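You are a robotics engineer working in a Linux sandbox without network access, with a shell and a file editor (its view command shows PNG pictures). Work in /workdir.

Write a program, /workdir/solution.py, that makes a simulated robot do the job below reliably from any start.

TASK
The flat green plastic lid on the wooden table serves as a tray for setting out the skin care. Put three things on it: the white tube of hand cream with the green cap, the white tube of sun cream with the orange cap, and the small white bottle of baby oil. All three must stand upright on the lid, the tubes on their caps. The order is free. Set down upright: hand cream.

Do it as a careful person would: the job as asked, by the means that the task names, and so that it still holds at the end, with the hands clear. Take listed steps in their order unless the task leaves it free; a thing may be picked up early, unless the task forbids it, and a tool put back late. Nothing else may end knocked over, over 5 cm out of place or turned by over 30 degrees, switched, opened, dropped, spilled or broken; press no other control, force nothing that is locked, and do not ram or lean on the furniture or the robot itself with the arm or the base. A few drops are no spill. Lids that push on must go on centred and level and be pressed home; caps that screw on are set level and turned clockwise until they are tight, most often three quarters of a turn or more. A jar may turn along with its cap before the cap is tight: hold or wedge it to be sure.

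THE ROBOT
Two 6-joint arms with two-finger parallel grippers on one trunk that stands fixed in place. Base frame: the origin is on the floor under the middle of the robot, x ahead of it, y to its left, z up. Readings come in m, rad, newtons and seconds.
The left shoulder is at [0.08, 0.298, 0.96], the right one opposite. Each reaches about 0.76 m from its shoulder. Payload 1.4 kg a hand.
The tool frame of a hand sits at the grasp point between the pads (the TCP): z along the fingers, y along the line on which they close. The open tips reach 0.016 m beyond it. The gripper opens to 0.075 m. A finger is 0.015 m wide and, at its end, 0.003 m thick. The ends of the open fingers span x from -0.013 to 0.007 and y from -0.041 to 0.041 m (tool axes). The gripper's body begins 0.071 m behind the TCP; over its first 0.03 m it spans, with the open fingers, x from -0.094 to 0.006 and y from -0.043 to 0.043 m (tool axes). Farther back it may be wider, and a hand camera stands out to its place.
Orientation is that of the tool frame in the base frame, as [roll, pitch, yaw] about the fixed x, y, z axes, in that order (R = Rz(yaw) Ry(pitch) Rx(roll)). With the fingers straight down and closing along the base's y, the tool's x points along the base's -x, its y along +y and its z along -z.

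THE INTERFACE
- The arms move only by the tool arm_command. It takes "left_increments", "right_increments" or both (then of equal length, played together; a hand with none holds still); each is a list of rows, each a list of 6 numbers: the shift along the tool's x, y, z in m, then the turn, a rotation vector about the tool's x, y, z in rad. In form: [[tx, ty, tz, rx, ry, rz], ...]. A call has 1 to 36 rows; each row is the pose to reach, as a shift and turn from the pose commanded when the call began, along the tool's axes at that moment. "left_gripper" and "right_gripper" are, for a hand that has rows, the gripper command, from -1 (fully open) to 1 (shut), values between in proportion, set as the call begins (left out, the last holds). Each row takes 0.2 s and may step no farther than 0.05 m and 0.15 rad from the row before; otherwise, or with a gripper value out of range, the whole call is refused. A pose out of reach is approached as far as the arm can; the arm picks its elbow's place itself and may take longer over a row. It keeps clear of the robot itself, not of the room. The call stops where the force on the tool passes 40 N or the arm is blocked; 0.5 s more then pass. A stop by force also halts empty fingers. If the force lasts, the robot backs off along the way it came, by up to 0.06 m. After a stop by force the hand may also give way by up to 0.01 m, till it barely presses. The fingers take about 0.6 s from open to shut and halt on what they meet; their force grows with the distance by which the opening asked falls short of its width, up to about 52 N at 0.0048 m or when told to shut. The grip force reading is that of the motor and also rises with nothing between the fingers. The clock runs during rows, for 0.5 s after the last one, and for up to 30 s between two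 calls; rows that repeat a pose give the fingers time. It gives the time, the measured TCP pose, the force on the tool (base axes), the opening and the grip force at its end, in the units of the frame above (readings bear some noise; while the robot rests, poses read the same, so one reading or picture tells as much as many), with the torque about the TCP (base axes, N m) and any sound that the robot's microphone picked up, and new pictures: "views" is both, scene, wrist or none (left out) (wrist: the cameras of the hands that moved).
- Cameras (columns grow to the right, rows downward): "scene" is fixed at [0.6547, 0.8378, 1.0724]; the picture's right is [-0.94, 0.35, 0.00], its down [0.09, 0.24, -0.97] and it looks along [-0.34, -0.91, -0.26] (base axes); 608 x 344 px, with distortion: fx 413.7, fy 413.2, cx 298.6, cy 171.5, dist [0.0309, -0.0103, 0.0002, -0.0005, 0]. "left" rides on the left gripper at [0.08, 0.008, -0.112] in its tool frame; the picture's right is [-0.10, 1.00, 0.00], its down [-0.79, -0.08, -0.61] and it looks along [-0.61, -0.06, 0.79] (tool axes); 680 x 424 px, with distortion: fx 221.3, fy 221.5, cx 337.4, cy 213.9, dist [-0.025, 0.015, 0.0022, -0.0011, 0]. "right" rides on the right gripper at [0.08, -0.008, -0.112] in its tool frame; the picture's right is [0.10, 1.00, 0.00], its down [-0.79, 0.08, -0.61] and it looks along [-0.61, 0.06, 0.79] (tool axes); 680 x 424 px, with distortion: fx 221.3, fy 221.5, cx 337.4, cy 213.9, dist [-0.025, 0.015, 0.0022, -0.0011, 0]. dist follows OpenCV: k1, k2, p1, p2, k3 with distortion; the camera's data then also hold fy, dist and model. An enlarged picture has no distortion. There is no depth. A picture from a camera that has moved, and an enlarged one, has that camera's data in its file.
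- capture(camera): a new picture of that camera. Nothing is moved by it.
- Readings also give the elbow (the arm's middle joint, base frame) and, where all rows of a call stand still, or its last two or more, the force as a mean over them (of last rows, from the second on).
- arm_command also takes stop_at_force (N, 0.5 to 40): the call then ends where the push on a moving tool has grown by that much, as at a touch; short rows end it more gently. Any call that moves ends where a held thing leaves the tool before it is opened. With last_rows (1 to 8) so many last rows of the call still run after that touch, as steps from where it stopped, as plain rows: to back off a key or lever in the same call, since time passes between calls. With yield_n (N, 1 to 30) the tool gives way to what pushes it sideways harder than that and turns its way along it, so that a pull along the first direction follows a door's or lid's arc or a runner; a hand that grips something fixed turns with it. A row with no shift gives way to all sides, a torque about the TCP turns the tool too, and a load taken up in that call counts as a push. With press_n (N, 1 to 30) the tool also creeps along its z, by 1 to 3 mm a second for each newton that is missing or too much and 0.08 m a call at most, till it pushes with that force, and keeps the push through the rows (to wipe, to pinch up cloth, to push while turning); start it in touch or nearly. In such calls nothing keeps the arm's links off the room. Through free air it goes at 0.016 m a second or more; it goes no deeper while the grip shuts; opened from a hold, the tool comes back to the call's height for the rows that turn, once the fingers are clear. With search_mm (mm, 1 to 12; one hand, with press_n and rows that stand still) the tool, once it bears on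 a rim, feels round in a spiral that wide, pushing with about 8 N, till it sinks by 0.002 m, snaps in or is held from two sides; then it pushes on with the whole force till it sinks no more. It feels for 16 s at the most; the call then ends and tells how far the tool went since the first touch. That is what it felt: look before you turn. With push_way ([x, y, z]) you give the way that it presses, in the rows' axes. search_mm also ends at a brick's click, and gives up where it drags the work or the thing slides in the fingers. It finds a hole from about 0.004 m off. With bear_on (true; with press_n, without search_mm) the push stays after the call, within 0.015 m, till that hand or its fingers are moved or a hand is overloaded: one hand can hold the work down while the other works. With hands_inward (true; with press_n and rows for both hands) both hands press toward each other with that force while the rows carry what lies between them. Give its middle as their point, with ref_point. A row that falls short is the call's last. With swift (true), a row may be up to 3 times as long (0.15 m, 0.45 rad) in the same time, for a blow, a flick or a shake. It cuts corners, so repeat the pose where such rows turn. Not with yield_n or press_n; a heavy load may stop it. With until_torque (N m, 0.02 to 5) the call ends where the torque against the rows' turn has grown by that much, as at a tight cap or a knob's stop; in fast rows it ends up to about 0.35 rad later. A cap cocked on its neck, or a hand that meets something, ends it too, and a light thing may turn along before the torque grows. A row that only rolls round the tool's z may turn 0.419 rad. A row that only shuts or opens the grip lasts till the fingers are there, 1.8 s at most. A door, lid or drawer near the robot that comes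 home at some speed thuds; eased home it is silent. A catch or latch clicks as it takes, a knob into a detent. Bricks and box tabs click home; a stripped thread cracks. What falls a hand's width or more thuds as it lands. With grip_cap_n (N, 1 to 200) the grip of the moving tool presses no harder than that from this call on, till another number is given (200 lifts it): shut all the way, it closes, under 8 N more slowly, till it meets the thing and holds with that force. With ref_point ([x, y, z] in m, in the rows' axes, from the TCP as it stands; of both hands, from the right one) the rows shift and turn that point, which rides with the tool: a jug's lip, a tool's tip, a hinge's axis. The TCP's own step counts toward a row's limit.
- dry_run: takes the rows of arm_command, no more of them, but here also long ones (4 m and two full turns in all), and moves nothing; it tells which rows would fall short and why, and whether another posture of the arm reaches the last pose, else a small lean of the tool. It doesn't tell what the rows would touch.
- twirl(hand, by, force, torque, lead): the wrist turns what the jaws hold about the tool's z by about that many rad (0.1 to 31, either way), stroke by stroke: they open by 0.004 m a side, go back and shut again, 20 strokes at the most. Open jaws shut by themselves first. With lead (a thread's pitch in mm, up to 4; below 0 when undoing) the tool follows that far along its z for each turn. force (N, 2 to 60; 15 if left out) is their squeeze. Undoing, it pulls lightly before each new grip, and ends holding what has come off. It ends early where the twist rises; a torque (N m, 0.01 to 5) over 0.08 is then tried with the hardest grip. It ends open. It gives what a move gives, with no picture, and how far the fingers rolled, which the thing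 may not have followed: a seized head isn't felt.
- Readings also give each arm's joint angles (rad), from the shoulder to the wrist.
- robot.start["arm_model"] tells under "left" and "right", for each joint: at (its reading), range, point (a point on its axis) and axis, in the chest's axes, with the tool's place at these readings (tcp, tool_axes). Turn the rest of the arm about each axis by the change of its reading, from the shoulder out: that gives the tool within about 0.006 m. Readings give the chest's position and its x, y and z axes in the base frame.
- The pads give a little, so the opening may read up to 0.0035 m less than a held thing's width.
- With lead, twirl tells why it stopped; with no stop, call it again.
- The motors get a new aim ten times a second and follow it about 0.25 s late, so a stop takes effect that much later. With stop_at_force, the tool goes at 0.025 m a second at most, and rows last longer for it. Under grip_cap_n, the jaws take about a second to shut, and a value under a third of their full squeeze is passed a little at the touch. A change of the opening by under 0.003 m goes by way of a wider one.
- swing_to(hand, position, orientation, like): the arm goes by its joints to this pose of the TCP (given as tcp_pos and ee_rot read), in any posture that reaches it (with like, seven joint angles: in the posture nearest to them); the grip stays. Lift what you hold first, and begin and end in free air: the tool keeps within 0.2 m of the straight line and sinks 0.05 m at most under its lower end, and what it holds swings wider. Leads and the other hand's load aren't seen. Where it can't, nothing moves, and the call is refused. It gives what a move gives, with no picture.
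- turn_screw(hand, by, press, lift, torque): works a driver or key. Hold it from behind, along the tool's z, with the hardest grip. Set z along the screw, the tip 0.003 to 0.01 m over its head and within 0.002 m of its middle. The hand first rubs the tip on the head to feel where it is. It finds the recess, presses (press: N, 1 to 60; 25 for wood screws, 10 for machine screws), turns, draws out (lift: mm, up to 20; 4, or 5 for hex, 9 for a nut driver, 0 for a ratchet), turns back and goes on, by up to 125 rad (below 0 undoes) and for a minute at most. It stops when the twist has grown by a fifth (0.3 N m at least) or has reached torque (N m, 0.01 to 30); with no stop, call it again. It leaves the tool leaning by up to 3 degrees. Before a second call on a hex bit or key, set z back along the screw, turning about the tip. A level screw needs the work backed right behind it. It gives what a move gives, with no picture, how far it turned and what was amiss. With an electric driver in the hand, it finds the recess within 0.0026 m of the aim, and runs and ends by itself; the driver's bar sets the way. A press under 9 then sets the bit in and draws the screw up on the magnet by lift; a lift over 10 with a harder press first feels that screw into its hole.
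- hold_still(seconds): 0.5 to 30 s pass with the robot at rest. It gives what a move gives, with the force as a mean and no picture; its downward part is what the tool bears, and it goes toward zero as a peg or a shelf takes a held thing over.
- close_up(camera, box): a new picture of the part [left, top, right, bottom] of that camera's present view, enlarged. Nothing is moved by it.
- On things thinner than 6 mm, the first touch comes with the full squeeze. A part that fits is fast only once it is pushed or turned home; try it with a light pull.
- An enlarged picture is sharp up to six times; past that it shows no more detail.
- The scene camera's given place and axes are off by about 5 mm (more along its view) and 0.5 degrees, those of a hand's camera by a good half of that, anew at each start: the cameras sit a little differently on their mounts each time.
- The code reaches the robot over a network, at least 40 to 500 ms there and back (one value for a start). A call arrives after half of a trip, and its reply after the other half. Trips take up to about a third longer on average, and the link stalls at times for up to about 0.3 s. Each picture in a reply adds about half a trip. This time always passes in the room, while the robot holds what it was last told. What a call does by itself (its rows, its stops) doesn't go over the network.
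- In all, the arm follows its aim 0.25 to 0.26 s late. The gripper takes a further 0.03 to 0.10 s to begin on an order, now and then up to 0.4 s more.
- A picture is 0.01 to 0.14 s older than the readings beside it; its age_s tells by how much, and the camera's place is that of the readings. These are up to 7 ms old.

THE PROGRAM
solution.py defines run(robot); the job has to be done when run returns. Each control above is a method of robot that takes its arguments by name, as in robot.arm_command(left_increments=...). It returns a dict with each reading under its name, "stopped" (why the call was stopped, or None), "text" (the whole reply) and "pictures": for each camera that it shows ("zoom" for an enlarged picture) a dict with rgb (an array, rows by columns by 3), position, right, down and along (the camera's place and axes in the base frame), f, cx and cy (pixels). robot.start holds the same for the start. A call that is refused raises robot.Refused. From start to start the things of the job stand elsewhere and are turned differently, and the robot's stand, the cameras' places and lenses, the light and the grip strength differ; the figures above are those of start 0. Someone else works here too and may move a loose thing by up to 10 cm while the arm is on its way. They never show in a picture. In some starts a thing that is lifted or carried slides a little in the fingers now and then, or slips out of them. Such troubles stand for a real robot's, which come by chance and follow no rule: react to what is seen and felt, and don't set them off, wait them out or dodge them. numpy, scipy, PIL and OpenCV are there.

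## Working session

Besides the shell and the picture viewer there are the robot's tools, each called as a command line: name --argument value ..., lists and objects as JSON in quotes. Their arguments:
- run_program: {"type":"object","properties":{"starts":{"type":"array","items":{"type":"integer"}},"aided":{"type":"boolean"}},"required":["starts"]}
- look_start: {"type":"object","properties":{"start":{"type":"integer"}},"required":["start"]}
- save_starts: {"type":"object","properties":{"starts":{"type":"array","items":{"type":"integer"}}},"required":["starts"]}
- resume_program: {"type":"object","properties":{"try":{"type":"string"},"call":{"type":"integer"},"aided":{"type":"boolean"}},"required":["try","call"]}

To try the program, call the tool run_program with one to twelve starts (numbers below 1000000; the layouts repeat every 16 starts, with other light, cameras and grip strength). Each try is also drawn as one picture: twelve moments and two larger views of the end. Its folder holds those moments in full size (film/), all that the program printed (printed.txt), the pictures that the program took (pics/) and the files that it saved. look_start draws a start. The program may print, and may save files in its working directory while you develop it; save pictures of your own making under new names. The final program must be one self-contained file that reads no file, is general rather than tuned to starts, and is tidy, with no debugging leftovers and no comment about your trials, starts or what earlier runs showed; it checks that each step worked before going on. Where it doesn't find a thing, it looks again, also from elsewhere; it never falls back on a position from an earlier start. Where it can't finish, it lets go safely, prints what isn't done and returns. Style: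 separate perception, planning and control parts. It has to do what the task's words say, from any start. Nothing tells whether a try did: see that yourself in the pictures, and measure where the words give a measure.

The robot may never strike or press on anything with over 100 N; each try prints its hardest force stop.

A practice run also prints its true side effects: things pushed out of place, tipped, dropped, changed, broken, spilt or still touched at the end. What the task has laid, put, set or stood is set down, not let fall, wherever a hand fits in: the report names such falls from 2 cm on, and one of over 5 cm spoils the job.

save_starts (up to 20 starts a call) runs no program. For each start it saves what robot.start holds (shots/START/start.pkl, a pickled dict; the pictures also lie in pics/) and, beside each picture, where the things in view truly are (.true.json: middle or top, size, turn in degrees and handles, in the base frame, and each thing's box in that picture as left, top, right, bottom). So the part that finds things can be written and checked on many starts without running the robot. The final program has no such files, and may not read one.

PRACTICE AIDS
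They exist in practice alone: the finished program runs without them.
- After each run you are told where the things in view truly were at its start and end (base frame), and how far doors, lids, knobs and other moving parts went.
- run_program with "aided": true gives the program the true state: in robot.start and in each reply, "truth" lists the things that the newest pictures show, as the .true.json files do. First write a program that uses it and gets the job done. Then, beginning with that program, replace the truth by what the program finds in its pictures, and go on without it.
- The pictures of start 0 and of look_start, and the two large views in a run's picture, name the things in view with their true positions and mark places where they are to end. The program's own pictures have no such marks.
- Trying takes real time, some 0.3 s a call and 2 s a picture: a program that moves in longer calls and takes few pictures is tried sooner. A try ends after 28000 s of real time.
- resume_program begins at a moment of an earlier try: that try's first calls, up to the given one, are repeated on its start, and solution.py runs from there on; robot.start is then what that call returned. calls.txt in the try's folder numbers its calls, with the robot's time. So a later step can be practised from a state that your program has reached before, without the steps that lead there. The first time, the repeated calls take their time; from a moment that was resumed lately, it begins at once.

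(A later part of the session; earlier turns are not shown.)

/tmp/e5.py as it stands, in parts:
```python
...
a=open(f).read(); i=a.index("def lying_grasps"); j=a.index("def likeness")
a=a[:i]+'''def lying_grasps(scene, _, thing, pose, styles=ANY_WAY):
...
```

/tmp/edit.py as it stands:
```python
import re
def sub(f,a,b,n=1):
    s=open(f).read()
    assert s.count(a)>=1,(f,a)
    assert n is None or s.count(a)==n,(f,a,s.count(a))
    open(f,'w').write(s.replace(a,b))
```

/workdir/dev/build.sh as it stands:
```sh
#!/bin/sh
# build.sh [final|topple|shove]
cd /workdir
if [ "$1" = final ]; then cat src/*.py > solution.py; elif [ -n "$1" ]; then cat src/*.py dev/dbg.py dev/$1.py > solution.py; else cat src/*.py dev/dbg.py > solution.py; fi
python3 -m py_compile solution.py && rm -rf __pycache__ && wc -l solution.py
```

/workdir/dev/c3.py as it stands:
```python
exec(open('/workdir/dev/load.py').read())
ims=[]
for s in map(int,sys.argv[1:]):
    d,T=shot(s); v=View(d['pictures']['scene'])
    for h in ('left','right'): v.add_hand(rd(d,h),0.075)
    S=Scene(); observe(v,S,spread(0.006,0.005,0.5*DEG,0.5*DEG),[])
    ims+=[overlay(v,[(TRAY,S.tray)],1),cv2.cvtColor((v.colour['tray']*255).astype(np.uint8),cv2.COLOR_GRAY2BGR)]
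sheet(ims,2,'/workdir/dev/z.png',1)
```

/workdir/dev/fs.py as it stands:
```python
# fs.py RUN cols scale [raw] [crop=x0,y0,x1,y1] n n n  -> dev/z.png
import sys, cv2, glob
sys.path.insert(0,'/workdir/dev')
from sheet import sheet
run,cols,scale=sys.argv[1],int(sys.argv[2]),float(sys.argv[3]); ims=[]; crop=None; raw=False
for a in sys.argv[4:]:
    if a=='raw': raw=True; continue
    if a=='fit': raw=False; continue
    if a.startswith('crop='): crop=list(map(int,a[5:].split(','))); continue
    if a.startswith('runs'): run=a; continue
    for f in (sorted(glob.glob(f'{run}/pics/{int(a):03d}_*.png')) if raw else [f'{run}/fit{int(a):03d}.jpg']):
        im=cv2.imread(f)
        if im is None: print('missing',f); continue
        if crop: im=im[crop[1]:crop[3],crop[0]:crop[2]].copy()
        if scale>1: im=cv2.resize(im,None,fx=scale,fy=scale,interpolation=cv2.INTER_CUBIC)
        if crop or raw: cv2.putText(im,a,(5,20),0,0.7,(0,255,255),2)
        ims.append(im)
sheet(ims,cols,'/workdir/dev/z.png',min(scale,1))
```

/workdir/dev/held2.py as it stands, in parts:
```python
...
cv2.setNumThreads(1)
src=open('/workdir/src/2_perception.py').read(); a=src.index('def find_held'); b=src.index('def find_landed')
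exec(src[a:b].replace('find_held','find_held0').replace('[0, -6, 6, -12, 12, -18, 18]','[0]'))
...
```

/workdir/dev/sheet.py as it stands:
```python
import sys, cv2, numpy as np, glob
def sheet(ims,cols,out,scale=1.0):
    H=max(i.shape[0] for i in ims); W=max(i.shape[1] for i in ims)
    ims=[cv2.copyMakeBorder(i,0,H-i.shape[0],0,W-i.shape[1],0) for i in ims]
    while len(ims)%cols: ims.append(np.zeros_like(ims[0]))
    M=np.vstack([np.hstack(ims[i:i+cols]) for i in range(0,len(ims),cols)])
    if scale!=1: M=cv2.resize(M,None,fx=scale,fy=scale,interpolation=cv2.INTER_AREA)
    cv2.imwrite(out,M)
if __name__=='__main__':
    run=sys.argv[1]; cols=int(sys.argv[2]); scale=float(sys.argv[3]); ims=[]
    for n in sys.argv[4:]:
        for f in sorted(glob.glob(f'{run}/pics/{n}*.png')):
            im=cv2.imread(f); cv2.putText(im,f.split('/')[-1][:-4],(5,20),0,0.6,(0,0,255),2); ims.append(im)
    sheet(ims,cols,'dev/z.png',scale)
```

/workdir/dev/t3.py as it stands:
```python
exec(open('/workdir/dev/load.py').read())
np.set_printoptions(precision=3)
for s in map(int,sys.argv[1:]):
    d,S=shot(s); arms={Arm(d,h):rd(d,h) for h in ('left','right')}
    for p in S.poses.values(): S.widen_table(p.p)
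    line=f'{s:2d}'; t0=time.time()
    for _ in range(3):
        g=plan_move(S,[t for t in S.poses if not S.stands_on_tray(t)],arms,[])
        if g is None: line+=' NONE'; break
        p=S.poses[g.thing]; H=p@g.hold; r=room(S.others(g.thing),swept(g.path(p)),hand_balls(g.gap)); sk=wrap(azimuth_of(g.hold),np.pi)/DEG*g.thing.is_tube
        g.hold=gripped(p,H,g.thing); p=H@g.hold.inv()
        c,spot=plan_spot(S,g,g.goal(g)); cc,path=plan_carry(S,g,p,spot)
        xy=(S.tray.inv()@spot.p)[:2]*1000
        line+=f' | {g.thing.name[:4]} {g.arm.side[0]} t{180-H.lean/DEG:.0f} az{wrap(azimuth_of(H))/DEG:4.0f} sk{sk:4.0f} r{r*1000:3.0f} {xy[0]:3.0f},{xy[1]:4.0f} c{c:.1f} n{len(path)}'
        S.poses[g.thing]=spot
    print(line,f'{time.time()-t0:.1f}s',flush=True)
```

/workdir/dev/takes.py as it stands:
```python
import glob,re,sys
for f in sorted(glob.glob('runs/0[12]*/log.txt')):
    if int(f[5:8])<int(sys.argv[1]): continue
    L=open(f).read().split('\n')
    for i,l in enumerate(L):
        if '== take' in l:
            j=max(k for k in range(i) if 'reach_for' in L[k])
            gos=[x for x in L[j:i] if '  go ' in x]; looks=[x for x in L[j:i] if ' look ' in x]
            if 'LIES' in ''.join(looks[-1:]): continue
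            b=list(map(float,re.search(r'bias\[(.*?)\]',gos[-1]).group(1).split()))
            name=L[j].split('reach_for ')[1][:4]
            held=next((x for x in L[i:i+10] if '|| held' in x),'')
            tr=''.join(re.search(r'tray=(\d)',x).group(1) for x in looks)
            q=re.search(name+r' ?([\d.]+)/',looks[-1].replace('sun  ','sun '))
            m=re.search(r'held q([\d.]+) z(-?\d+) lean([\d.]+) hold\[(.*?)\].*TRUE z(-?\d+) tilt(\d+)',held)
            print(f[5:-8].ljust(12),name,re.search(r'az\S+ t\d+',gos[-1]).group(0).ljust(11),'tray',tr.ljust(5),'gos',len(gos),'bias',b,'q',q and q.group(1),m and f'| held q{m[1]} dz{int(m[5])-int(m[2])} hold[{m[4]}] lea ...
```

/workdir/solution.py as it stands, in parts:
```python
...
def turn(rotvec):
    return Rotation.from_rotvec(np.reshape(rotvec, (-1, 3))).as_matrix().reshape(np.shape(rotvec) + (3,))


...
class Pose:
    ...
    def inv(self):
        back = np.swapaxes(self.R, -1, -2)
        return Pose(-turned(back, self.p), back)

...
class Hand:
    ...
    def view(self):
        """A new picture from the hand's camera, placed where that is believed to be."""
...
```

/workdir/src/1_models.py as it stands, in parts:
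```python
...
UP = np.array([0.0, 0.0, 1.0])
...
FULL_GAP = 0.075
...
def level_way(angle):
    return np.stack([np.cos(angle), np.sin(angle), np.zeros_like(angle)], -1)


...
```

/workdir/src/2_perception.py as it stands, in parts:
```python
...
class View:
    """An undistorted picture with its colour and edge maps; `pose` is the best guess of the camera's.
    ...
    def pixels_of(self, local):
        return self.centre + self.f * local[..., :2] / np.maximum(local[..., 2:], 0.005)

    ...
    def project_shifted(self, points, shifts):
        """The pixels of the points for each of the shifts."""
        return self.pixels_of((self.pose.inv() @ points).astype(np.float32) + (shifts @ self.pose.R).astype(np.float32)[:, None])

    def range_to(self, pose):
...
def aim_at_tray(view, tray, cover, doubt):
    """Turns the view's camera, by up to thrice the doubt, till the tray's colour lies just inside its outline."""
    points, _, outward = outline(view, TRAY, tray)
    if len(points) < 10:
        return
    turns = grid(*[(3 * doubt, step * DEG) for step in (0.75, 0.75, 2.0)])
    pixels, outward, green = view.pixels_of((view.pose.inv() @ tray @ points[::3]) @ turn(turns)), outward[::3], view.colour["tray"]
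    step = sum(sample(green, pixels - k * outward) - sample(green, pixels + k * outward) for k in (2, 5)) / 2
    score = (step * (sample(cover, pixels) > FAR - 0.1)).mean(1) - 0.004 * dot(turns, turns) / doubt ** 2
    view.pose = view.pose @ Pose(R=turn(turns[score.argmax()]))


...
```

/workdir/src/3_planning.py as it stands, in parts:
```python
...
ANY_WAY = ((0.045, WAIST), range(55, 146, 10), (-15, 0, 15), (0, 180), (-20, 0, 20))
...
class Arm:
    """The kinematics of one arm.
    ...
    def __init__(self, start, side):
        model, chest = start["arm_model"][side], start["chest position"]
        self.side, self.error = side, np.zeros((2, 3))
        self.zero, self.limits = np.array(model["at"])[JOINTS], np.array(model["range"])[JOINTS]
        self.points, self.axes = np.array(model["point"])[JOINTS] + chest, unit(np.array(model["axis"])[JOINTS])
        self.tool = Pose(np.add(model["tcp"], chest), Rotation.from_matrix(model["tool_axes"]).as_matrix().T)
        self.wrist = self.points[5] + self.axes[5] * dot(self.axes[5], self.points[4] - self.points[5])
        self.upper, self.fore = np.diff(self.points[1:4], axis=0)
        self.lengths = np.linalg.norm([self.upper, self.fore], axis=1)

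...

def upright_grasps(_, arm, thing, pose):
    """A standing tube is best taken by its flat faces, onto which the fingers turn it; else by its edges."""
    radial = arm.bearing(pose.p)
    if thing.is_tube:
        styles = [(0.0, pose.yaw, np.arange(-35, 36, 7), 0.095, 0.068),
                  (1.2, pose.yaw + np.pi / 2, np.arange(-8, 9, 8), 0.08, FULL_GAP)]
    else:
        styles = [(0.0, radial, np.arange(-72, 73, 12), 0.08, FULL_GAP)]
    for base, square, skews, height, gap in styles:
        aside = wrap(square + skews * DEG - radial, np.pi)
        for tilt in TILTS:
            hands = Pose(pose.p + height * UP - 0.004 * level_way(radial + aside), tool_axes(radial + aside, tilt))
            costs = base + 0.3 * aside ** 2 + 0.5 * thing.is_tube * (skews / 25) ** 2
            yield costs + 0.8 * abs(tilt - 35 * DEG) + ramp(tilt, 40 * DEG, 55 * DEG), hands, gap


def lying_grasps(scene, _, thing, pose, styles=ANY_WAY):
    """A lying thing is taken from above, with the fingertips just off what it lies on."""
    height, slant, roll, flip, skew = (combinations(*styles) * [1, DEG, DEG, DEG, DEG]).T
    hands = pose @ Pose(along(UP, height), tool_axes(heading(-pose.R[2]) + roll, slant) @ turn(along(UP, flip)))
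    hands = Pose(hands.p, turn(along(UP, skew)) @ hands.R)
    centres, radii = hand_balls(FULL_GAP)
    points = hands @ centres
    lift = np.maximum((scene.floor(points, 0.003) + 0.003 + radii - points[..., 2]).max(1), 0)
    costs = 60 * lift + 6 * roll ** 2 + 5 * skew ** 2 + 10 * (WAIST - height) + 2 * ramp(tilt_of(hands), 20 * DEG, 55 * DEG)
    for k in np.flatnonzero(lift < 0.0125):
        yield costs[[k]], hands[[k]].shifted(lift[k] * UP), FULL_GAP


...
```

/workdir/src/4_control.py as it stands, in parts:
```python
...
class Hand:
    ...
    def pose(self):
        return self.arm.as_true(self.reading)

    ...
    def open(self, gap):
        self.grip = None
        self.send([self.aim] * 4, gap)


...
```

run_program --starts '[244,260,84,200,230,25]' --aided true

```text
start 244: the program ran to its end; ended at 207 s after 128 calls; force stops 0; side effects: none; picture: runs/027_start244/film.png
truly, at the start (base frame, m): hand cream tube middle [0.455, -0.144, 0.822], turned -153.0 degrees; green box lid middle [0.604, 0.07, 0.759], turned -90.0 degrees; sun cream tube middle [0.393, -0.046, 0.822], turned 75.0 degrees; baby oil bottle middle [0.392, 0.04, 0.818], turned -130.0 degrees; lid middle [0.392, 0.04, 0.879], turned -130.0 degrees
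truly, at the end (base frame, m): hand cream tube middle [0.606, -0.033, 0.835], turned -152.0 degrees; green box lid middle [0.604, 0.07, 0.759], turned -90.0 degrees; sun cream tube middle [0.584, 0.071, 0.835], turned 152.0 degrees; baby oil bottle middle [0.61, 0.175, 0.832], turned -80.0 degrees; lid middle [0.61, 0.175, 0.893], turned -80.0 degrees
truly, parts that move: clamp light button slides from 0 (shut) to 3 (open) mm: -0 at the start, -0 to -0 on the way, -0 at the end

start 260: the program ran to its end; ended at 212 s after 121 calls; force stops 0; side effects: none; picture: runs/027_start260/film.png
truly, at the start (base frame, m): hand cream tube middle [0.455, -0.144, 0.822], turned -153.0 degrees; green box lid middle [0.604, 0.07, 0.759], turned -90.0 degrees; sun cream tube middle [0.393, -0.046, 0.822], turned 75.0 degrees; baby oil bottle middle [0.392, 0.04, 0.818], turned -130.0 degrees; lid middle [0.392, 0.04, 0.879], turned -130.0 degrees
truly, at the end (base frame, m): hand cream tube middle [0.61, -0.031, 0.835], turned -152.0 degrees; green box lid middle [0.604, 0.07, 0.759], turned -90.0 degrees; sun cream tube middle [0.59, 0.068, 0.835], turned 151.0 degrees; baby oil bottle middle [0.611, 0.176, 0.832], turned -84.0 degrees; lid middle [0.611, 0.176, 0.893], turned -84.0 degrees
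truly, parts that move: clamp light button slides from 0 (shut) to 3 (open) mm: -0 at the start, -0 to -0 on the way, -0 at the end

start 84: the program ran to its end; ended at 206 s after 128 calls; force stops 0; side effects: none; picture: runs/027_start84/film.png
truly, at the start (base frame, m): hand cream tube middle [0.455, -0.144, 0.822], turned -153.0 degrees; green box lid middle [0.604, 0.07, 0.759], turned -90.0 degrees; sun cream tube middle [0.393, -0.046, 0.822], turned 75.0 degrees; baby oil bottle middle [0.392, 0.04, 0.818], turned -130.0 degrees; lid middle [0.392, 0.04, 0.879], turned -130.0 degrees
truly, at the end (base frame, m): hand cream tube middle [0.61, -0.034, 0.835], turned -154.0 degrees; green box lid middle [0.604, 0.07, 0.759], turned -90.0 degrees; sun cream tube middle [0.59, 0.065, 0.835], turned 153.0 degrees; baby oil bottle middle [0.605, 0.176, 0.832], turned -80.0 degrees; lid middle [0.605, 0.176, 0.893], turned -80.0 degrees
truly, parts that move: clamp light button slides from 0 (shut) to 3 (open) mm: -0 at the start, -0 to -0 on the way, -0 at the end

start 200: the program ran to its end; ended at 187 s after 129 calls; force stops 0; side effects: none; picture: runs/027_start200/film.png
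truly, at the start (base frame, m): hand cream tube middle [0.504, -0.143, 0.822], turned 2.0 degrees; green box lid middle [0.712, 0.12, 0.759], turned -90.0 degrees; sun cream tube middle [0.436, 0.134, 0.822], turned 90.0 degrees; baby oil bottle middle [0.405, 0.215, 0.818], turned -178.0 degrees; lid middle [0.405, 0.215, 0.879], turned -178.0 degrees
truly, at the end (base frame, m): hand cream tube middle [0.651, 0.018, 0.835], turned 29.0 degrees; green box lid middle [0.712, 0.12, 0.759], turned -90.0 degrees; sun cream tube middle [0.65, 0.116, 0.835], turned 155.0 degrees; baby oil bottle middle [0.671, 0.223, 0.832], turned -158.0 degrees; lid middle [0.671, 0.223, 0.893], turned -158.0 degrees
truly, parts that move: clamp light button slides from 0 (shut) to 3 (open) mm: -0 at the start, -0 to -0 on the way, -0 at the end

start 230: the program ran to its end; ended at 216 s after 128 calls; force stops 0; side effects: none; picture: runs/027_start230/film.png
truly, at the start (base frame, m): hand cream tube middle [0.386, -0.015, 0.822], turned 66.0 degrees; green box lid middle [0.6, 0.232, 0.759], turned -90.0 degrees; sun cream tube middle [0.422, 0.136, 0.822], turned 76.0 degrees; baby oil bottle middle [0.406, 0.411, 0.818], turned -108.0 degrees; lid middle [0.406, 0.411, 0.879], turned -108.0 degrees; clamp light button middle [0.253, 0.623, 0.846], slid to -0.0 (shut 0.0, open 0.003)
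truly, at the end (base frame, m): hand cream tube middle [0.595, 0.13, 0.835], turned 165.0 degrees; green box lid middle [0.6, 0.232, 0.759], turned -90.0 degrees; sun cream tube middle [0.609, 0.233, 0.835], turned 167.0 degrees; baby oil bottle middle [0.6, 0.335, 0.832], turned -122.0 degrees; lid middle [0.6, 0.335, 0.893], turned -122.0 degrees
truly, parts that move: clamp light button slides from 0 (shut) to 3 (open) mm: -0 at the start, -0 to -0 on the way, -0 at the end

start 25: the program ran to its end; ended at 188 s after 126 calls; force stops 0; side effects: none; picture: runs/027_start25/film.png
truly, at the start (base frame, m): hand cream tube middle [0.413, -0.227, 0.822], turned 27.0 degrees; green box lid middle [0.65, -0.023, 0.759], turned -90.0 degrees; sun cream tube middle [0.394, -0.064, 0.822], turned -116.0 degrees; baby oil bottle middle [0.406, 0.051, 0.818], turned -3.0 degrees; lid middle [0.406, 0.051, 0.879], turned -3.0 degrees
truly, at the end (base frame, m): hand cream tube middle [0.658, -0.126, 0.835], turned 13.0 degrees; green box lid middle [0.65, -0.023, 0.759], turned -90.0 degrees; sun cream tube middle [0.638, -0.02, 0.835], turned -155.0 degrees; baby oil bottle middle [0.631, 0.083, 0.832], turned 13.0 degrees
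truly, parts that move: clamp light button slides from 0 (shut) to 3 (open) mm: -0 at the start, -0 to -0 on the way, -0 at the end
```

```bash
cd /workdir; python3 dev/takes.py 27; grep -E "SETBACK|TRUTH|!!|PLACE" runs/027_*/log.txt | cut -c1-200; for s in 244 260; do grep -o "side[01]/[0-9./]*" runs/027_start$s/log.txt | tr '\n' ' '; echo; done; sed -n '/set_down/,$p' runs/023_start54/log.txt | tail -22 | cut -c1-230 | head -16;  tail -24 runs/023_start86/log.txt | cut -c1-230 | head -16
```

```text
027_start200 baby az-29 t40   tray 111   gos 4 bias [1.0, -0.0, 1.0] q 0.86 | held q0.90 dz0 hold[-1 1 83] lean0.4/0
027_start200 sun  az-83 t40   tray 111   gos 3 bias [1.0, -1.0, 1.0] q 1.05 | held q0.86 dz-4 hold[1 0 91] lean1.6/1
027_start200 hand az0 t55     tray 1111  gos 7 bias [1.0, 1.0, 1.0] q 0.92 | held q0.95 dz-4 hold[0 -0 91] lean0.8/1
027_start230 baby az17 t35    tray 111   gos 4 bias [1.0, 1.0, 1.0] q 0.92 | held q0.83 dz1 hold[-3 -1 83] lean0.4/1
027_start230 sun  az-98 t35   tray 1111  gos 5 bias [2.0, -0.0, 2.0] q 0.92 | held q0.87 dz-2 hold[3 0 93] lean1.6/1
027_start230 hand az-108 t35  tray 000   gos 3 bias [1.0, -1.0, 2.0] q 0.81 | held q0.73 dz4 hold[2 -3 100] lean0.6/1
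027_start244 hand az25 t40    tray 1111  gos 4 bias [1.0, 0.0, 1.0] q 0.74 | held q0.81 dz4 hold[-3 0 96] lean0.4/0
027_start244 baby az-62 t35   tray 111   gos 6 bias [-0.0, 0.0, 1.0] q 1.00 | held q0.96 dz-1 hold[-2 3 83] lean0.9/1
027_start244 sun  az-98 t35   tray 111   gos 3 bias [1.0, 0.0, 1.0] q 0.91 | held q0.96 dz0 hold[2 -3 96] lean1.0/2
027_start25  hand az30 t40    tray 111   gos 3 bias [1.0, -0.0, 1.0] q 0.91 | held q0.91 dz-4 hold[-1 -0 94] lean1.0/1
027_start25  baby az-37 t40   tray 111   gos 4 bias [2.0, 1.0, -0.0] q 0.80 | held q0.74 dz-1 hold[-2 1 83] lean0.4/1
027_start25  sun  az65 t40    tray 111   gos 5 bias [1.0, -0.0, 1.0] q 0.79 | held q0.87 dz3 hold[-7 1 94] lean1.3/2
027_start260 hand az25 t35    tray 111   gos 3 bias [1.0, 0.0, 1.0] q 0.89 | held q0.87 dz2 hold[-1 2 99] lean1.0/2
027_start260 baby az-63 t35   tray 111   gos 4 bias [0.0, -0.0, 1.0] q 1.01 | held q0.89 dz-1 hold[-2 4 82] lean1.1/1
027_start260 sun  az-98 t35   tray 111   gos 3 bias [-1.0, -0.0, 0.0] q 0.95 | held q0.86 dz-3 hold[1 -3 95] lean1.5/3
027_start84  hand az25 t40    tray 1111  gos 4 bias [1.0, 1.0, 1.0] q 0.76 | held q0.83 dz2 hold[-6 0 92] lean0.9/1
027_start84  baby az-63 t35   tray 1111  gos 5 bias [-1.0, 1.0, 0.0] q 0.92 | held q0.91 dz-1 hold[-1 2 81] lean0.9/1
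027_start84  sun  az-98 t35   tray 111   gos 4 bias [1.0, -0.0, 1.0] q 0.90 | held q0.86 dz1 hold[5 -1 93] lean0.3/0
runs/027_start200/log.txt:  0    0.0    PLACE TRAY by scene [-18 -13] 0.2
runs/027_start230/log.txt:  0    0.0    PLACE TRAY by scene [-8 -0] 0.8
runs/027_start230/log.txt:116  193.8    TRUTH moved hand cream tube [0.591, 0.129, 0.837] -> [0.595, 0.13, 0.835] 165.0 0
runs/027_start244/log.txt:  3    4.8    PLACE TRAY by scene [7 -2] -0.9
runs/027_start25/log.txt:  0    0.0    PLACE TRAY by scene [1 -4] 0.2
runs/027_start260/log.txt:  3    5.5    PLACE TRAY by scene [1 -11] -1.1
runs/027_start84/log.txt:  0    0.0    PLACE TRAY by scene [4 -7] -0.2
side1/0.77/0.7 side1/0.92/0.8 side1/0.93/0.6 side1/0.97/0.5 side1/0.97/0.4 side1/0.96/0.4 side1/0.84/0.6 side1/0.88/0.8 side1/0.94/0.7 side1/0.94/0.7 side1/0.97/0.5 side1/0.97/0.5 side1/0.97/0.5 side1/0.93/0.6 side1/0.93/0.6 side1/0.92/0.6 side1/0.97/0.5 side1/0.97/0.6 side1/0.97/0.5 side1/0.97/0.4 side1/0.88/0.5 side1/0.95/0.7 side1/0.97/0.7 side1/0.97/0.7 side1/0.97/0.7 side1/0.97/0.8 
side1/0.70/1.0 side1/0.85/0.8 side1/0.96/0.7 side1/0.97/0.6 side1/0.94/0.5 side1/0.93/0.7 side1/0.94/0.8 side1/0.92/0.8 side1/0.97/0.7 side1/0.97/0.7 side1/0.97/0.7 side1/0.97/0.7 side1/0.89/0.8 side1/0.95/0.8 side1/0.92/0.8 side1/0.97/0.7 side1/0.97/0.7 side1/0.97/0.7 side1/0.96/0.6 side1/0.83/0.8 side1/0.92/0.8 side1/0.93/0.8 side1/0.97/0.8 side1/0.97/0.8 side1/0.97/0.8 
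 97  145.6 look left side1/0.98/0.9 tray=0 d[0 0 0 0 0 0] || held q0.79 z42 lean0.7 hold[-5 -4 89] t35 TRUE z34 tilt0
106  160.1   go l [604 132 879] az2 t35 miss[-4.5 -0.1 -3.1 0.3 1.1 -0.2] bias[0 -1 2] gap24.6
108  160.1 look left side1/0.93/0.9 tray=1 d[-8 -1 -3 -0 -1 -2] | sun  1.08/1.0 e[-1 2]-2 | baby 0.76/0.5 e[-3 -1] || held q0.85 z34 lean0.7 hold[-5 -5 89] t35 TRUE z33 tilt2
108  160.1 == set_down
109  163.0   go l [581 132 862] az1 t35 miss[-3.6 1.0 -5.4 0.1 0.7 -0.0] bias[2 -1 5] gap24.6
110  164.3   go l [581 132 862] az1 t35 miss[-1.5 0.4 -2.1 0.0 0.5 -0.0] bias[3 -1 6] gap24.6
112  164.3 look left side1/0.95/0.9 tray=1 d[-0 0 0 -0 -0 -0] | sun  1.03/1.0 e[-2 2]-2 | baby 0.86/0.7 e[-3 -1] || held q0.85 z19 lean0.4 hold[-4 -5 89] t35 TRUE z18 tilt3
113  167.8   go l [578 132 848] az1 t35 miss[0.9 0.1 8.0 -0.2 -0.8 -0.0] bias[3 -1 6] gap24.6
113  167.8 == let_go
114  169.5    TRUTH moved hand cream tube [0.577, 0.128, 0.836] -> [0.575, 0.116, 0.837] -174.0 6
115  172.3    TRUTH moved hand cream tube [0.575, 0.116, 0.837] -> [0.578, 0.124, 0.835] -174.0 0
115  172.3   go l [529 131 906] az1 t36 miss[3.3 -0.6 4.1 -0.3 -0.7 0.3] bias[1 -1 4] gap68.3
117  172.3 look left side1/0.97/0.8 tray=1 d[2 -1 -1 0 -0 0] | hand 0.92/1.0 e[-1 1]-1 | sun  1.01/0.9 e[-1 1]-2 | baby 0.87/1.0 e[-2 -0]
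118  175.6   go l [514 131 951] az1 t35 miss[2.6 -1.0 3.6 -0.1 -0.6 -0.3] bias[0 -1 2] gap68.3
118  175.6 == survey
119  178.1   go l [290 195 1090] az5 t25 miss[-0.5 -0.2 3.4 -0.1 -1.0 -0.0] bias[0 -0 1] gap75.0
 94  141.3 == carry
 96  141.3 look left side1/0.94/0.9 tray=0 d[0 0 0 0 0 0] || held q0.84 z39 lean0.7 hold[1 -3 92] t35 TRUE z37 tilt1
105  155.5   go l [593 130 882] az2 t35 miss[-1.6 -0.0 -1.8 -0.3 0.3 -0.3] bias[2 -1 4] gap24.7
107  155.5 look left side1/0.93/0.9 tray=1 d[-4 4 -3 1 0 -1] | sun  1.12/1.0 e[-1 2]3 | baby 0.70/0.5 e[-4 -0] || held q0.79 z36 lean0.5 hold[-1 -1 89] t35 TRUE z41 tilt2
107  155.5 == set_down
108  158.7   go l [595 129 862] az2 t35 miss[2.0 0.6 2.8 -0.1 -0.6 0.2] bias[1 -1 2] gap24.7
109  159.8   go l [595 129 862] az2 t35 miss[-1.1 1.1 -1.3 0.1 0.4 0.1] bias[1 -2 3] gap24.7
111  159.8 look left side1/0.93/0.9 tray=1 d[-1 1 -1 0 -0 -0] | sun  1.10/1.0 e[-1 2]-2 | baby 0.00/0.4 ? e[-4 -0] || held q0.80 z21 lean0.0 hold[-2 -1 87] t34 TRUE z25 tilt2
112  163.1   go l [593 131 846] az2 t34 miss[0.4 1.7 1.9 0.1 -0.3 0.3] bias[1 -2 3] gap24.7
113  164.4   go l [593 131 841] az2 t34 miss[3.7 -0.2 6.8 -0.2 -1.4 0.3] bias[1 -2 3] gap24.7
113  164.4 == let_go
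114  166.1    TRUTH moved hand cream tube [0.598, 0.128, 0.836] -> [0.598, 0.135, 0.837] 174.0 6
115  169.0    TRUTH moved hand cream tube [0.598, 0.135, 0.837] -> [0.597, 0.127, 0.835] 173.0 0
115  169.0   go l [547 128 898] az3 t36 miss[-0.7 0.1 -2.2 0.2 0.3 -0.1] bias[2 -2 4] gap67.8
117  169.0 look left side1/0.94/0.9 tray=1 d[3 1 2 -0 0 0] | hand 0.79/1.0 e[0 2]-8 | sun  1.04/0.9 e[-1 2]-2 | baby 0.76/1.0 e[-2 1]
118  172.4   go l [532 128 952] az3 t35 miss[2.3 -1.4 1.1 -0.2 -0.2 -0.1] bias[0 -1 3] gap67.8
```

```bash
cd /workdir; sed -n '/reach_for hand/,/set_down/p' runs/023_start54/log.txt | cut -c1-200; python3 dev/fs.py runs/023_start54 4 1.3 crop=200,30,480,340 $(sed -n '/reach_for hand/,/let_go/p' runs/023_start54/log.txt | grep " look " | awk '{print $1}') runs/023_start86 $(sed -n '/reach_for hand/,/let_go/p' runs/023_start86/log.txt | grep " look " | awk '{print $1}')
```

```text
 79  120.5 == reach_for hand cream left out(0.05, 0.05) gap0.068
 80  125.4   go l [408 52 950] az-108 t35 miss[1.0 1.5 1.6 0.4 -0.2 0.0] bias[1 0 2] gap68.1
 82  125.4 look left side1/0.98/0.9 tray=0 d[4 -0 -2 0 -1 1] | hand 0.93/1.0 e[-0 1]-1
 84  128.6   go l [402 37 897] az-108 t35 miss[0.7 1.1 1.6 0.2 -0.4 0.3] bias[0 -0 1] gap68.1
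 86  128.6 look left side1/0.98/0.9 tray=0 d[4 1 5 0 2 1] | hand 0.96/1.0 e[-2 1]-1
 87  133.1   go l [384 -11 847] az-108 t35 miss[3.0 1.8 4.2 -0.2 0.0 0.4] bias[-1 -1 -1] gap68.1
 88  134.2   go l [384 -11 847] az-108 t35 miss[4.6 -0.1 4.1 -0.6 -0.6 0.4] bias[-3 -1 -3] gap68.1
 89  135.3   go l [384 -11 847] az-108 t35 miss[3.7 -1.6 3.0 -0.4 -1.0 0.1] bias[-5 -0 -5] gap68.1
 91  135.3 look left side1/0.98/0.9 tray=0 d[-2 -1 -2 0 0 -0] | hand 1.00/1.0 e[-2 6]-0
 91  135.3 == take
 92  141.2   shut -> 0.0246
 94  144.3   go l [388 -15 886] az-108 t35 miss[-6.6 1.2 -8.2 1.2 1.6 -0.2] bias[-2 -1 -1] gap24.6
 95  145.6   go l [388 -15 886] az-108 t35 miss[-0.2 -0.7 -2.9 0.0 -0.1 -0.5] bias[-2 -1 1] gap24.6
 95  145.6 == carry
 97  145.6 look left side1/0.98/0.9 tray=0 d[0 0 0 0 0 0] || held q0.79 z42 lean0.7 hold[-5 -4 89] t35 TRUE z34 tilt0
106  160.1   go l [604 132 879] az2 t35 miss[-4.5 -0.1 -3.1 0.3 1.1 -0.2] bias[0 -1 2] gap24.6
108  160.1 look left side1/0.93/0.9 tray=1 d[-8 -1 -3 -0 -1 -2] | sun  1.08/1.0 e[-1 2]-2 | baby 0.76/0.5 e[-3 -1] || held q0.85 z34 lean0.7 hold[-5 -5 89] t35 TRUE z33 tilt2
108  160.1 == set_down
```

View /workdir/dev/z.png

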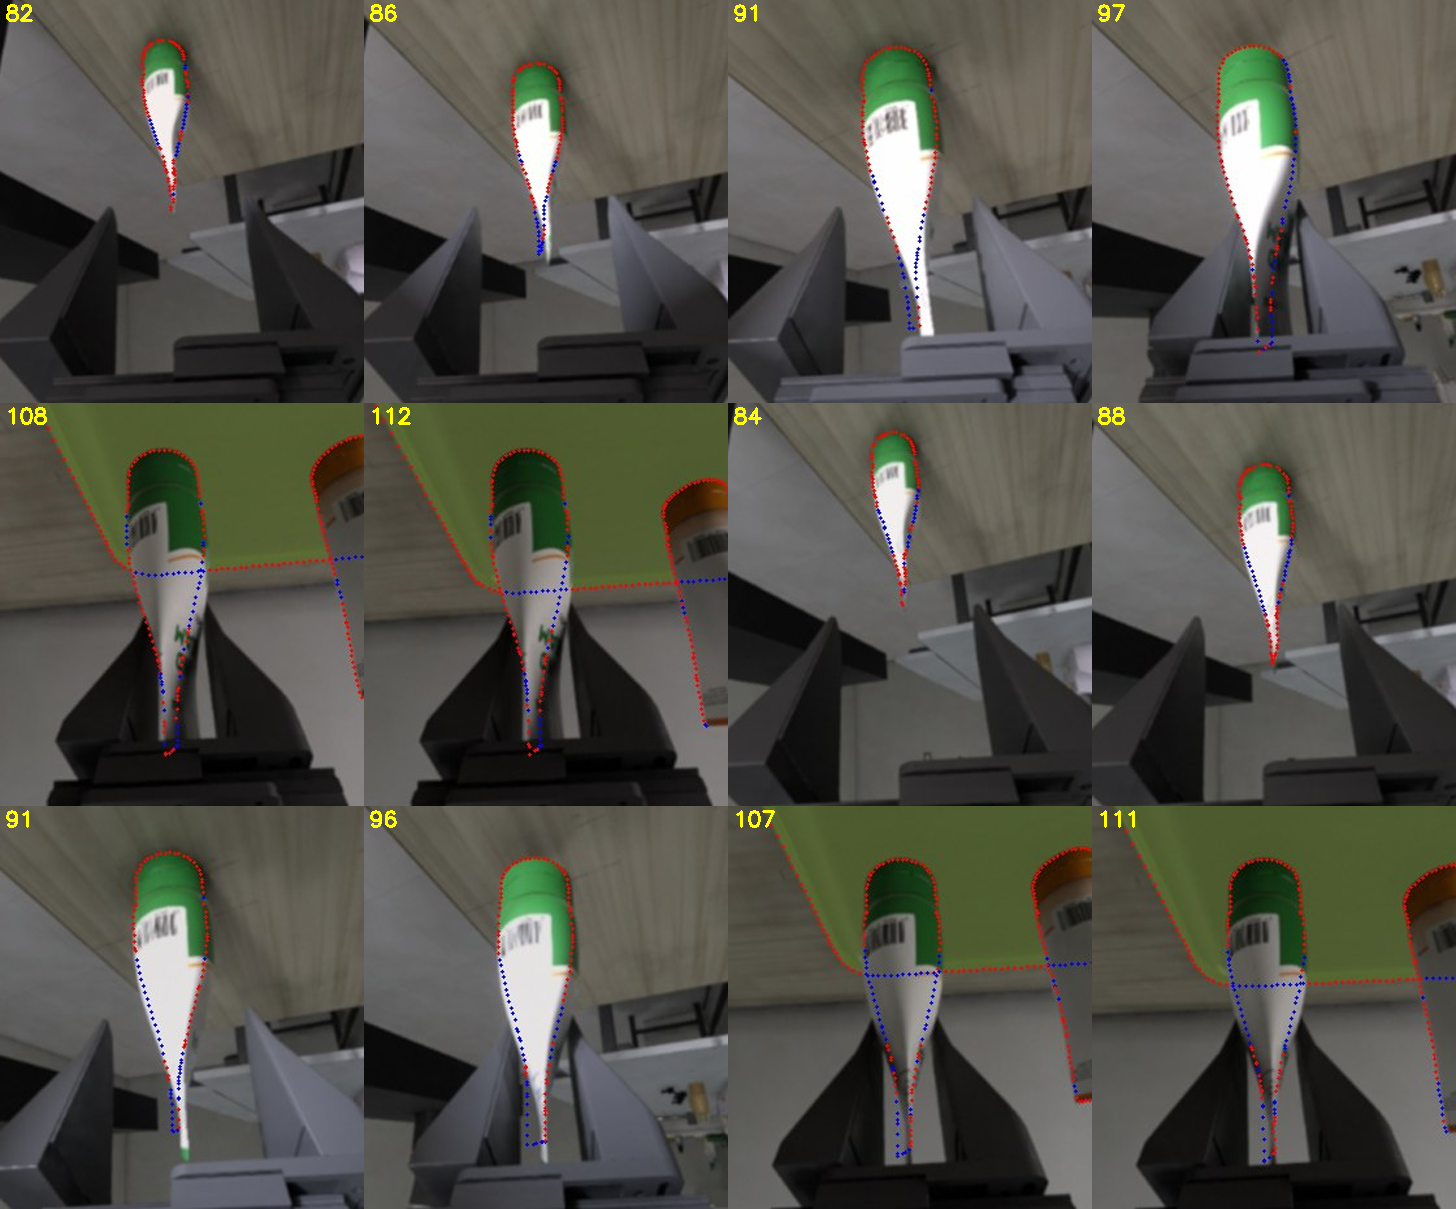

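```bash
cd /workdir; python3 - <<'E'
exec(open('/tmp/edit.py').read())
sub('src/3_planning.py','''        styles = [(0.0, pose.yaw, np.arange(-35, 36, 7), 0.095, 0.068),
                  (1.2, pose.yaw + np.pi / 2, np.arange(-8, 9, 8), 0.08, FULL_GAP)]
    else:
        styles = [(0.0, radial, np.arange(-72, 73, 12), 0.08, FULL_GAP)]
    for base, square, skews, height, gap in styles:
''','''        styles = [(0.0, pose.yaw, np.arange(-35, 36, 7), 0.098, 0.006, 0.068),
                  (1.2, pose.yaw + np.pi / 2, np.arange(-8, 9, 8), 0.08, 0.004, FULL_GAP)]
    else:
        styles = [(0.0, radial, np.arange(-72, 73, 12), 0.08, 0.004, FULL_GAP)]
    for base, square, skews, height, back, gap in styles:
''')
sub('src/3_planning.py','height * UP - 0.004 * level_way(radial + aside)','height * UP - back * level_way(radial + aside)')
E
export OMP_NUM_THREADS=1 OPENBLAS_NUM_THREADS=1; timeout 300 python3 dev/t3.py 0 2 4 6 8 11 12 15; dev/build.sh topple
```

```text
 0 | baby l t35 az  35 sk   0 r 76   0, 105 c0.0 n2 | hand l t35 az -13 sk   0 r 54   0,-105 c0.0 n2 | sun  l t35 az-109 sk  14 r130   0,   0 c0.0 n2 1.1s
 2 | baby l t40 az  -1 sk   0 r 40 -23, 105 c0.1 n2 | sun  l t40 az -62 sk   7 r142 -46,   0 c0.2 n2 | hand l t55 az -46 sk  35 r118 -23,-105 c0.2 n2 1.0s
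 4 | baby l t35 az -50 sk   0 r 33   0, 105 c0.0 n2 | hand r t40 az  27 sk   0 r 33   0,-105 c0.0 n2 | sun  l t35 az -98 sk   7 r118 -23,   0 c0.1 n2 1.2s
 6 | baby l t35 az  18 sk  -0 r 35   0, 105 c0.0 n2 | sun  l t35 az -97 sk   7 r106   0,   0 c0.0 n2 | hand l t35 az-107 sk   7 r126   0,-105 c0.1 n2 1.1s
 8 | baby l t40 az -26 sk  -0 r 33 -46, 105 c0.2 n3 | sun  l t40 az -83 sk   7 r144 -69,   0 c0.7 n2 | hand r t55 az   2 sk   0 r242 -69,-105 c0.7 n2 1.0s
11 | baby l t40 az -43 sk   0 r 36 -46, 105 c0.2 n2 | sun  l t40 az  -8 sk  -7 r176 -69,   0 c0.9 n2 | hand r t40 az -59 sk   7 r170 -69,-105 c0.8 n2 0.8s
12 | baby l t40 az   0 sk  -0 r140 -23, 105 c0.1 n2 | sun  l t40 az   0 sk  -7 r 92 -46,   0 c0.2 n2 | hand l t45 az -62 sk   0 r167 -69,-105 c0.7 n2 0.8s
15 | baby l t35 az -14 sk  -0 r 90   0, 105 c0.1 n2 | hand r t40 az  75 sk  -7 r 48 -46,-105 c0.4 n2 | sun  l t40 az  30 sk  -7 r106 -23,   0 c0.1 n2 0.7s
1706 solution.py
```

run_program --starts '[76,77,79,81,88,89,90,91]' --aided true

```text
start 76: the program ran to its end; ended at 330 s after 183 calls; force stops 0; side effects: none; picture: runs/028_start76/film.png
truly, at the start (base frame, m): hand cream tube middle [0.507, -0.125, 0.822], turned 118.0 degrees; green box lid middle [0.691, 0.12, 0.759], turned -90.0 degrees; sun cream tube middle [0.504, 0.052, 0.822], turned 7.0 degrees; baby oil bottle middle [0.489, 0.3, 0.818], turned 76.0 degrees; lid middle [0.489, 0.3, 0.879], turned 76.0 degrees
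truly, at the end (base frame, m): hand cream tube middle [0.67, 0.011, 0.835], turned 85.0 degrees; green box lid middle [0.691, 0.12, 0.759], turned -90.0 degrees; sun cream tube middle [0.655, 0.115, 0.835], turned -13.0 degrees; baby oil bottle middle [0.672, 0.223, 0.832], turned 68.0 degrees; lid middle [0.672, 0.223, 0.893], turned 68.0 degrees

start 77: the program ran to its end; ended at 352 s after 186 calls; force stops 0; side effects: none; picture: runs/028_start77/film.png
truly, at the start (base frame, m): hand cream tube middle [0.461, -0.151, 0.822], turned -38.0 degrees; green box lid middle [0.65, 0.098, 0.759], turned -90.0 degrees; sun cream tube middle [0.477, -0.014, 0.822], turned 116.0 degrees; baby oil bottle middle [0.458, 0.098, 0.818], turned -6.0 degrees; lid middle [0.458, 0.098, 0.879], turned -6.0 degrees
truly, at the end (base frame, m): hand cream tube middle [0.656, -0.012, 0.835], turned -97.0 degrees; green box lid middle [0.65, 0.098, 0.759], turned -90.0 degrees; sun cream tube middle [0.634, 0.097, 0.835], turned 164.0 degrees; baby oil bottle middle [0.654, 0.204, 0.832], turned 24.0 degrees; lid middle [0.654, 0.204, 0.893], turned 24.0 degrees
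truly, parts that move: clamp light button slides from 0 (shut) to 3 (open) mm: -0 at the start, -0 to -0 on the way, -0 at the end
Trying again: the hand cream or its neighbours aren't as they were.

start 79: the program ran to its end; ended at 304 s after 210 calls; force stops 0; side effects: none; picture: runs/028_start79/film.png
truly, at the start (base frame, m): hand cream tube middle [0.46, -0.052, 0.822], turned 82.0 degrees; green box lid middle [0.65, 0.108, 0.759], turned -90.0 degrees; sun cream tube middle [0.425, 0.032, 0.822], turned -143.0 degrees; baby oil bottle middle [0.435, 0.205, 0.818], turned 69.0 degrees; lid middle [0.435, 0.205, 0.879], turned 69.0 degrees; clamp light button middle [0.303, 0.573, 0.846], slid to -0.0 (shut 0.0, open 0.003)
truly, at the end (base frame, m): hand cream tube middle [0.606, 0.006, 0.835], turned 35.0 degrees; green box lid middle [0.65, 0.108, 0.759], turned -90.0 degrees; sun cream tube middle [0.653, 0.108, 0.835], turned 92.0 degrees; baby oil bottle middle [0.649, 0.214, 0.832], turned 73.0 degrees; lid middle [0.649, 0.214, 0.893], turned 73.0 degrees
truly, parts that move: clamp light button slides from 0 (shut) to 3 (open) mm: -0 at the start, -0 to -0 on the way, -0 at the end

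start 81: the program ran to its end; ended at 338 s after 184 calls; force stops 0; side effects: none; picture: runs/028_start81/film.png
truly, at the start (base frame, m): hand cream tube middle [0.539, -0.168, 0.822], turned 155.0 degrees; green box lid middle [0.65, 0.133, 0.759], turned -90.0 degrees; sun cream tube middle [0.459, 0.127, 0.822], turned 167.0 degrees; baby oil bottle middle [0.388, 0.264, 0.818], turned -134.0 degrees; lid middle [0.388, 0.264, 0.879], turned -134.0 degrees; clamp light button middle [0.303, 0.523, 0.846], slid to -0.0 (shut 0.0, open 0.003)
truly, at the end (base frame, m): hand cream tube middle [0.653, 0.027, 0.835], turned 87.0 degrees; green box lid middle [0.65, 0.133, 0.759], turned -90.0 degrees; sun cream tube middle [0.657, 0.129, 0.835], turned 164.0 degrees; baby oil bottle middle [0.653, 0.238, 0.832], turned -122.0 degrees; clamp light button middle [0.303, 0.523, 0.846], slid to -0.0 (shut 0.0, open 0.003); lid middle [0.653, 0.238, 0.893], turned -122.0 degrees
truly, parts that move: clamp light button slides from 0 (shut) to 3 (open) mm: -0 at the start, -0 to -0 on the way, -0 at the end

start 88: the program ran to its end; ended at 433 s after 236 calls; force stops 0; side effects: none; picture: runs/028_start88/film.png
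truly, at the start (base frame, m): hand cream tube middle [0.504, -0.143, 0.822], turned 2.0 degrees; green box lid middle [0.712, 0.12, 0.759], turned -90.0 degrees; sun cream tube middle [0.436, 0.134, 0.822], turned 90.0 degrees; baby oil bottle middle [0.405, 0.215, 0.818], turned -178.0 degrees; lid middle [0.405, 0.215, 0.879], turned -178.0 degrees
truly, at the end (base frame, m): hand cream tube middle [0.689, 0.013, 0.835], turned -63.0 degrees; green box lid middle [0.712, 0.12, 0.759], turned -90.0 degrees; sun cream tube middle [0.674, 0.116, 0.835], turned 157.0 degrees; baby oil bottle middle [0.668, 0.225, 0.832], turned -143.0 degrees; lid middle [0.668, 0.225, 0.893], turned -143.0 degrees
Trying again: the hand cream or its neighbours aren't as they were.
Trying again: the hand cream or its neighbours aren't as they were.
Trying again: the hand cream or its neighbours aren't as they were.

start 89: the program ran to its end; ended at 359 s after 219 calls; force stops 0; side effects: none; picture: runs/028_start89/film.png
truly, at the start (base frame, m): hand cream tube middle [0.413, -0.227, 0.822], turned 27.0 degrees; green box lid middle [0.65, -0.023, 0.759], turned -90.0 degrees; sun cream tube middle [0.394, -0.064, 0.822], turned -116.0 degrees; baby oil bottle middle [0.406, 0.051, 0.818], turned -3.0 degrees; lid middle [0.406, 0.051, 0.879], turned -3.0 degrees
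truly, at the end (base frame, m): hand cream tube middle [0.653, -0.128, 0.835], turned -65.0 degrees; green box lid middle [0.65, -0.023, 0.759], turned -90.0 degrees; sun cream tube middle [0.609, -0.021, 0.835], turned -151.0 degrees; baby oil bottle middle [0.629, 0.082, 0.832], turned 11.0 degrees
truly, parts that move: clamp light button slides from 0 (shut) to 3 (open) mm: -0 at the start, -0 to -0 on the way, -0 at the end

start 90: the program ran to its end; ended at 425 s after 216 calls; force stops 0; side effects: none; picture: runs/028_start90/film.png
truly, at the start (base frame, m): hand cream tube middle [0.456, -0.26, 0.822], turned -60.0 degrees; green box lid middle [0.6, 0.02, 0.759], turned -90.0 degrees; sun cream tube middle [0.413, 0.003, 0.822], turned -178.0 degrees; baby oil bottle middle [0.393, 0.104, 0.818], turned -17.0 degrees; lid middle [0.393, 0.104, 0.879], turned -17.0 degrees
truly, at the end (base frame, m): hand cream tube middle [0.6, -0.086, 0.835], turned 113.0 degrees; green box lid middle [0.6, 0.02, 0.759], turned -90.0 degrees; sun cream tube middle [0.583, 0.016, 0.835], turned 157.0 degrees; baby oil bottle middle [0.603, 0.124, 0.832], turned -3.0 degrees; lid middle [0.603, 0.124, 0.893], turned -3.0 degrees
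truly, parts that move: clamp light button slides from 0 (shut) to 3 (open) mm: -0 at the start, -0 to -0 on the way, -0 at the end
Trying again: the hand cream or its neighbours aren't as they were.

start 91: the program ran to its end; ended at 563 s after 295 calls; force stops 0; side effects: none; picture: runs/028_start91/film.png
truly, at the start (base frame, m): hand cream tube middle [0.549, -0.281, 0.822], turned -66.0 degrees; green box lid middle [0.7, 0.051, 0.759], turned -90.0 degrees; sun cream tube middle [0.478, -0.026, 0.822], turned 179.0 degrees; baby oil bottle middle [0.462, 0.056, 0.818], turned 79.0 degrees; lid middle [0.462, 0.056, 0.879], turned 79.0 degrees; clamp light button middle [0.353, 0.523, 0.846], slid to -0.0 (shut 0.0, open 0.003)
truly, at the end (base frame, m): hand cream tube middle [0.697, -0.054, 0.835], turned 114.0 degrees; green box lid middle [0.7, 0.051, 0.759], turned -90.0 degrees; sun cream tube middle [0.638, 0.047, 0.835], turned 152.0 degrees; baby oil bottle middle [0.677, 0.155, 0.832], turned 109.0 degrees; clamp light button middle [0.353, 0.523, 0.846], slid to -0.0 (shut 0.0, open 0.003)
truly, parts that move: clamp light button slides from 0 (shut) to 3 (open) mm: -0 at the start, -0 to -0 on the way, -0 at the end
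Trying again: the hand cream isn't seen where it should be.
Trying again: what the left hand holds has slid in its fingers.
```

```bash
cd /workdir; dev/build.sh final; python3 - <<'E'
import ast,re,collections
s=open('solution.py').read(); t=ast.parse(s)
words=collections.Counter(re.findall(r'[A-Za-z_]\w*',s))
names=set()
for n in ast.walk(t):
    if isinstance(n,(ast.FunctionDef,ast.ClassDef)): names.add(n.name)
    elif isinstance(n,ast.Name) and isinstance(n.ctx,ast.Store): names.add(n.id)
    elif isinstance(n,ast.alias): names.add((n.asname or n.name).split('.')[0])
    elif isinstance(n,ast.arg): names.add(n.arg)
    elif isinstance(n,ast.Attribute) and isinstance(n.ctx,ast.Store): names.add(n.attr)
print('used once:',[n for n in names if words[n]<2])
for f in ast.walk(t):
    if isinstance(f,ast.FunctionDef):
        loads={n.id for n in ast.walk(f) if isinstance(n,ast.Name) and isinstance(n.ctx,ast.Load)}
        st={n.id for n in ast.walk(f) if isinstance(n,ast.Name) and isinstance(n.ctx,ast.Store)}|{a.arg for a in f.args.args}
        u=st-loads-{'_','self'}
        if u: print(f.name,'unused',u)
print('longest',max(map(len,s.split('\n'))),[i+1 for i,l in enumerate(s.split('\n')) if len(l)>125])
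E
grep -nE "open\(|truth|pickle|imwrite|print\(|trial|DEV|TODO|earlier run" solution.py; grep -nE "\.rgb" solution.py
```

```text
1571 solution.py
used once: ['__getitem__', '__post_init__', '__matmul__']
lying_grasps unused {'thing'}
longest 132 [413, 544]
1314:    def open(self, gap):
1510:        hand.open(grasp.gap)
1561:                print(f"Trying again: {setback}.")
1571:        print(f"Not done: the {thing.name} doesn't stand on the tray.")
393:        self.rgb = cv2.GaussianBlur(rgb.astype(np.float32), (0, 0), 0.7)
394:        red, green, blue = cv2.split(self.rgb)
```

```bash
cd /workdir; grep -n "arm\.side\|\.side\b" src/3_planning.py | head; grep -n "arm\.side" src/*.py; sed -n '413p;544p' solution.py; python3 - <<'E'
exec(open('/tmp/edit.py').read())
sub('src/2_perception.py','''        self.rgb = cv2.GaussianBlur(rgb.astype(np.float32), (0, 0), 0.7)
        red, green, blue = cv2.split(self.rgb)
''','''        red, green, blue = cv2.split(cv2.GaussianBlur(rgb.astype(np.float32), (0, 0), 0.7))
''')
sub('src/2_perception.py','''        return self.pixels_of((self.pose.inv() @ points).astype(np.float32) + (shifts @ self.pose.R).astype(np.float32)[:, None])
''','''        local, shifts = (self.pose.inv() @ points).astype(np.float32), (shifts @ self.pose.R).astype(np.float32)
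        return self.pixels_of(local + shifts[:, None])
''')
sub('src/2_perception.py','''    pixels, outward, green = view.pixels_of((view.pose.inv() @ tray @ points[::3]) @ turn(turns)), outward[::3], view.colour["tray"]
''','''    pixels = view.pixels_of((view.pose.inv() @ tray @ points[::3]) @ turn(turns))
    outward, green = outward[::3], view.colour["tray"]
''')
sub('src/3_planning.py','self.side, self.error = side, np.zeros((2, 3))','self.error = np.zeros((2, 3))')
sub('src/3_planning.py','def lying_grasps(scene, _, thing, pose, styles=ANY_WAY)','def lying_grasps(scene, _arm, _thing, pose, styles=ANY_WAY)')
sub('src/3_planning.py','def upright_grasps(_, arm, thing, pose)','def upright_grasps(_scene, arm, thing, pose)')
extra='''
def _rgb(v):
    g=v.tone[...,0]-(v.tone[...,1]+v.tone[...,2])/9; return np.dstack([g+v.tone[...,1]/3,g,g+v.tone[...,2]/3])
View.rgb=property(_rgb); Arm.side=property(lambda a:'left' if a.points[0,1]>0 else 'right')
'''
for f in ('dev/dbg.py','dev/load.py'): open(f,'a').write(extra)
E
dev/build.sh final; export OMP_NUM_THREADS=1 OPENBLAS_NUM_THREADS=1; timeout 100 python3 dev/t3.py 0 5;  timeout 100 python3 dev/c3.py 84; sed -n 1,14p solution.py
```

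```text
33:        self.side, self.error = side, np.zeros((2, 3))
        return self.pixels_of((self.pose.inv() @ points).astype(np.float32) + (shifts @ self.pose.R).astype(np.float32)[:, None])
    pixels, outward, green = view.pixels_of((view.pose.inv() @ tray @ points[::3]) @ turn(turns)), outward[::3], view.colour["tray"]
1572 solution.py
 0 | baby l t35 az  35 sk   0 r 76   0, 105 c0.0 n2 | hand l t35 az -13 sk   0 r 54   0,-105 c0.0 n2 | sun  l t35 az-109 sk  14 r130   0,   0 c0.0 n2 0.9s
 5 | hand r t40 az -10 sk  14 r 30   0,-105 c0.0 n2 | sun  r t40 az  15 sk   0 r122 -23,   0 c0.1 n2 | baby l t40 az -38 sk   0 r179 -46, 105 c0.2 n2 0.9s
"""Stand the hand cream, the sun cream and the baby oil upright on the green lid (the tray).

Perception fits the outlines of known shapes to the pictures. The tray's outline tells where a
hand's camera truly is, which corrects the arm's soft joints. Planning picks the thing, arm,
grasp and spot that leave the most room. Control looks again before and after every step.
"""
from contextlib import suppress
from copy import copy
from dataclasses import dataclass
from functools import cache, partial
from typing import Callable

import cv2
import numpy as np
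```

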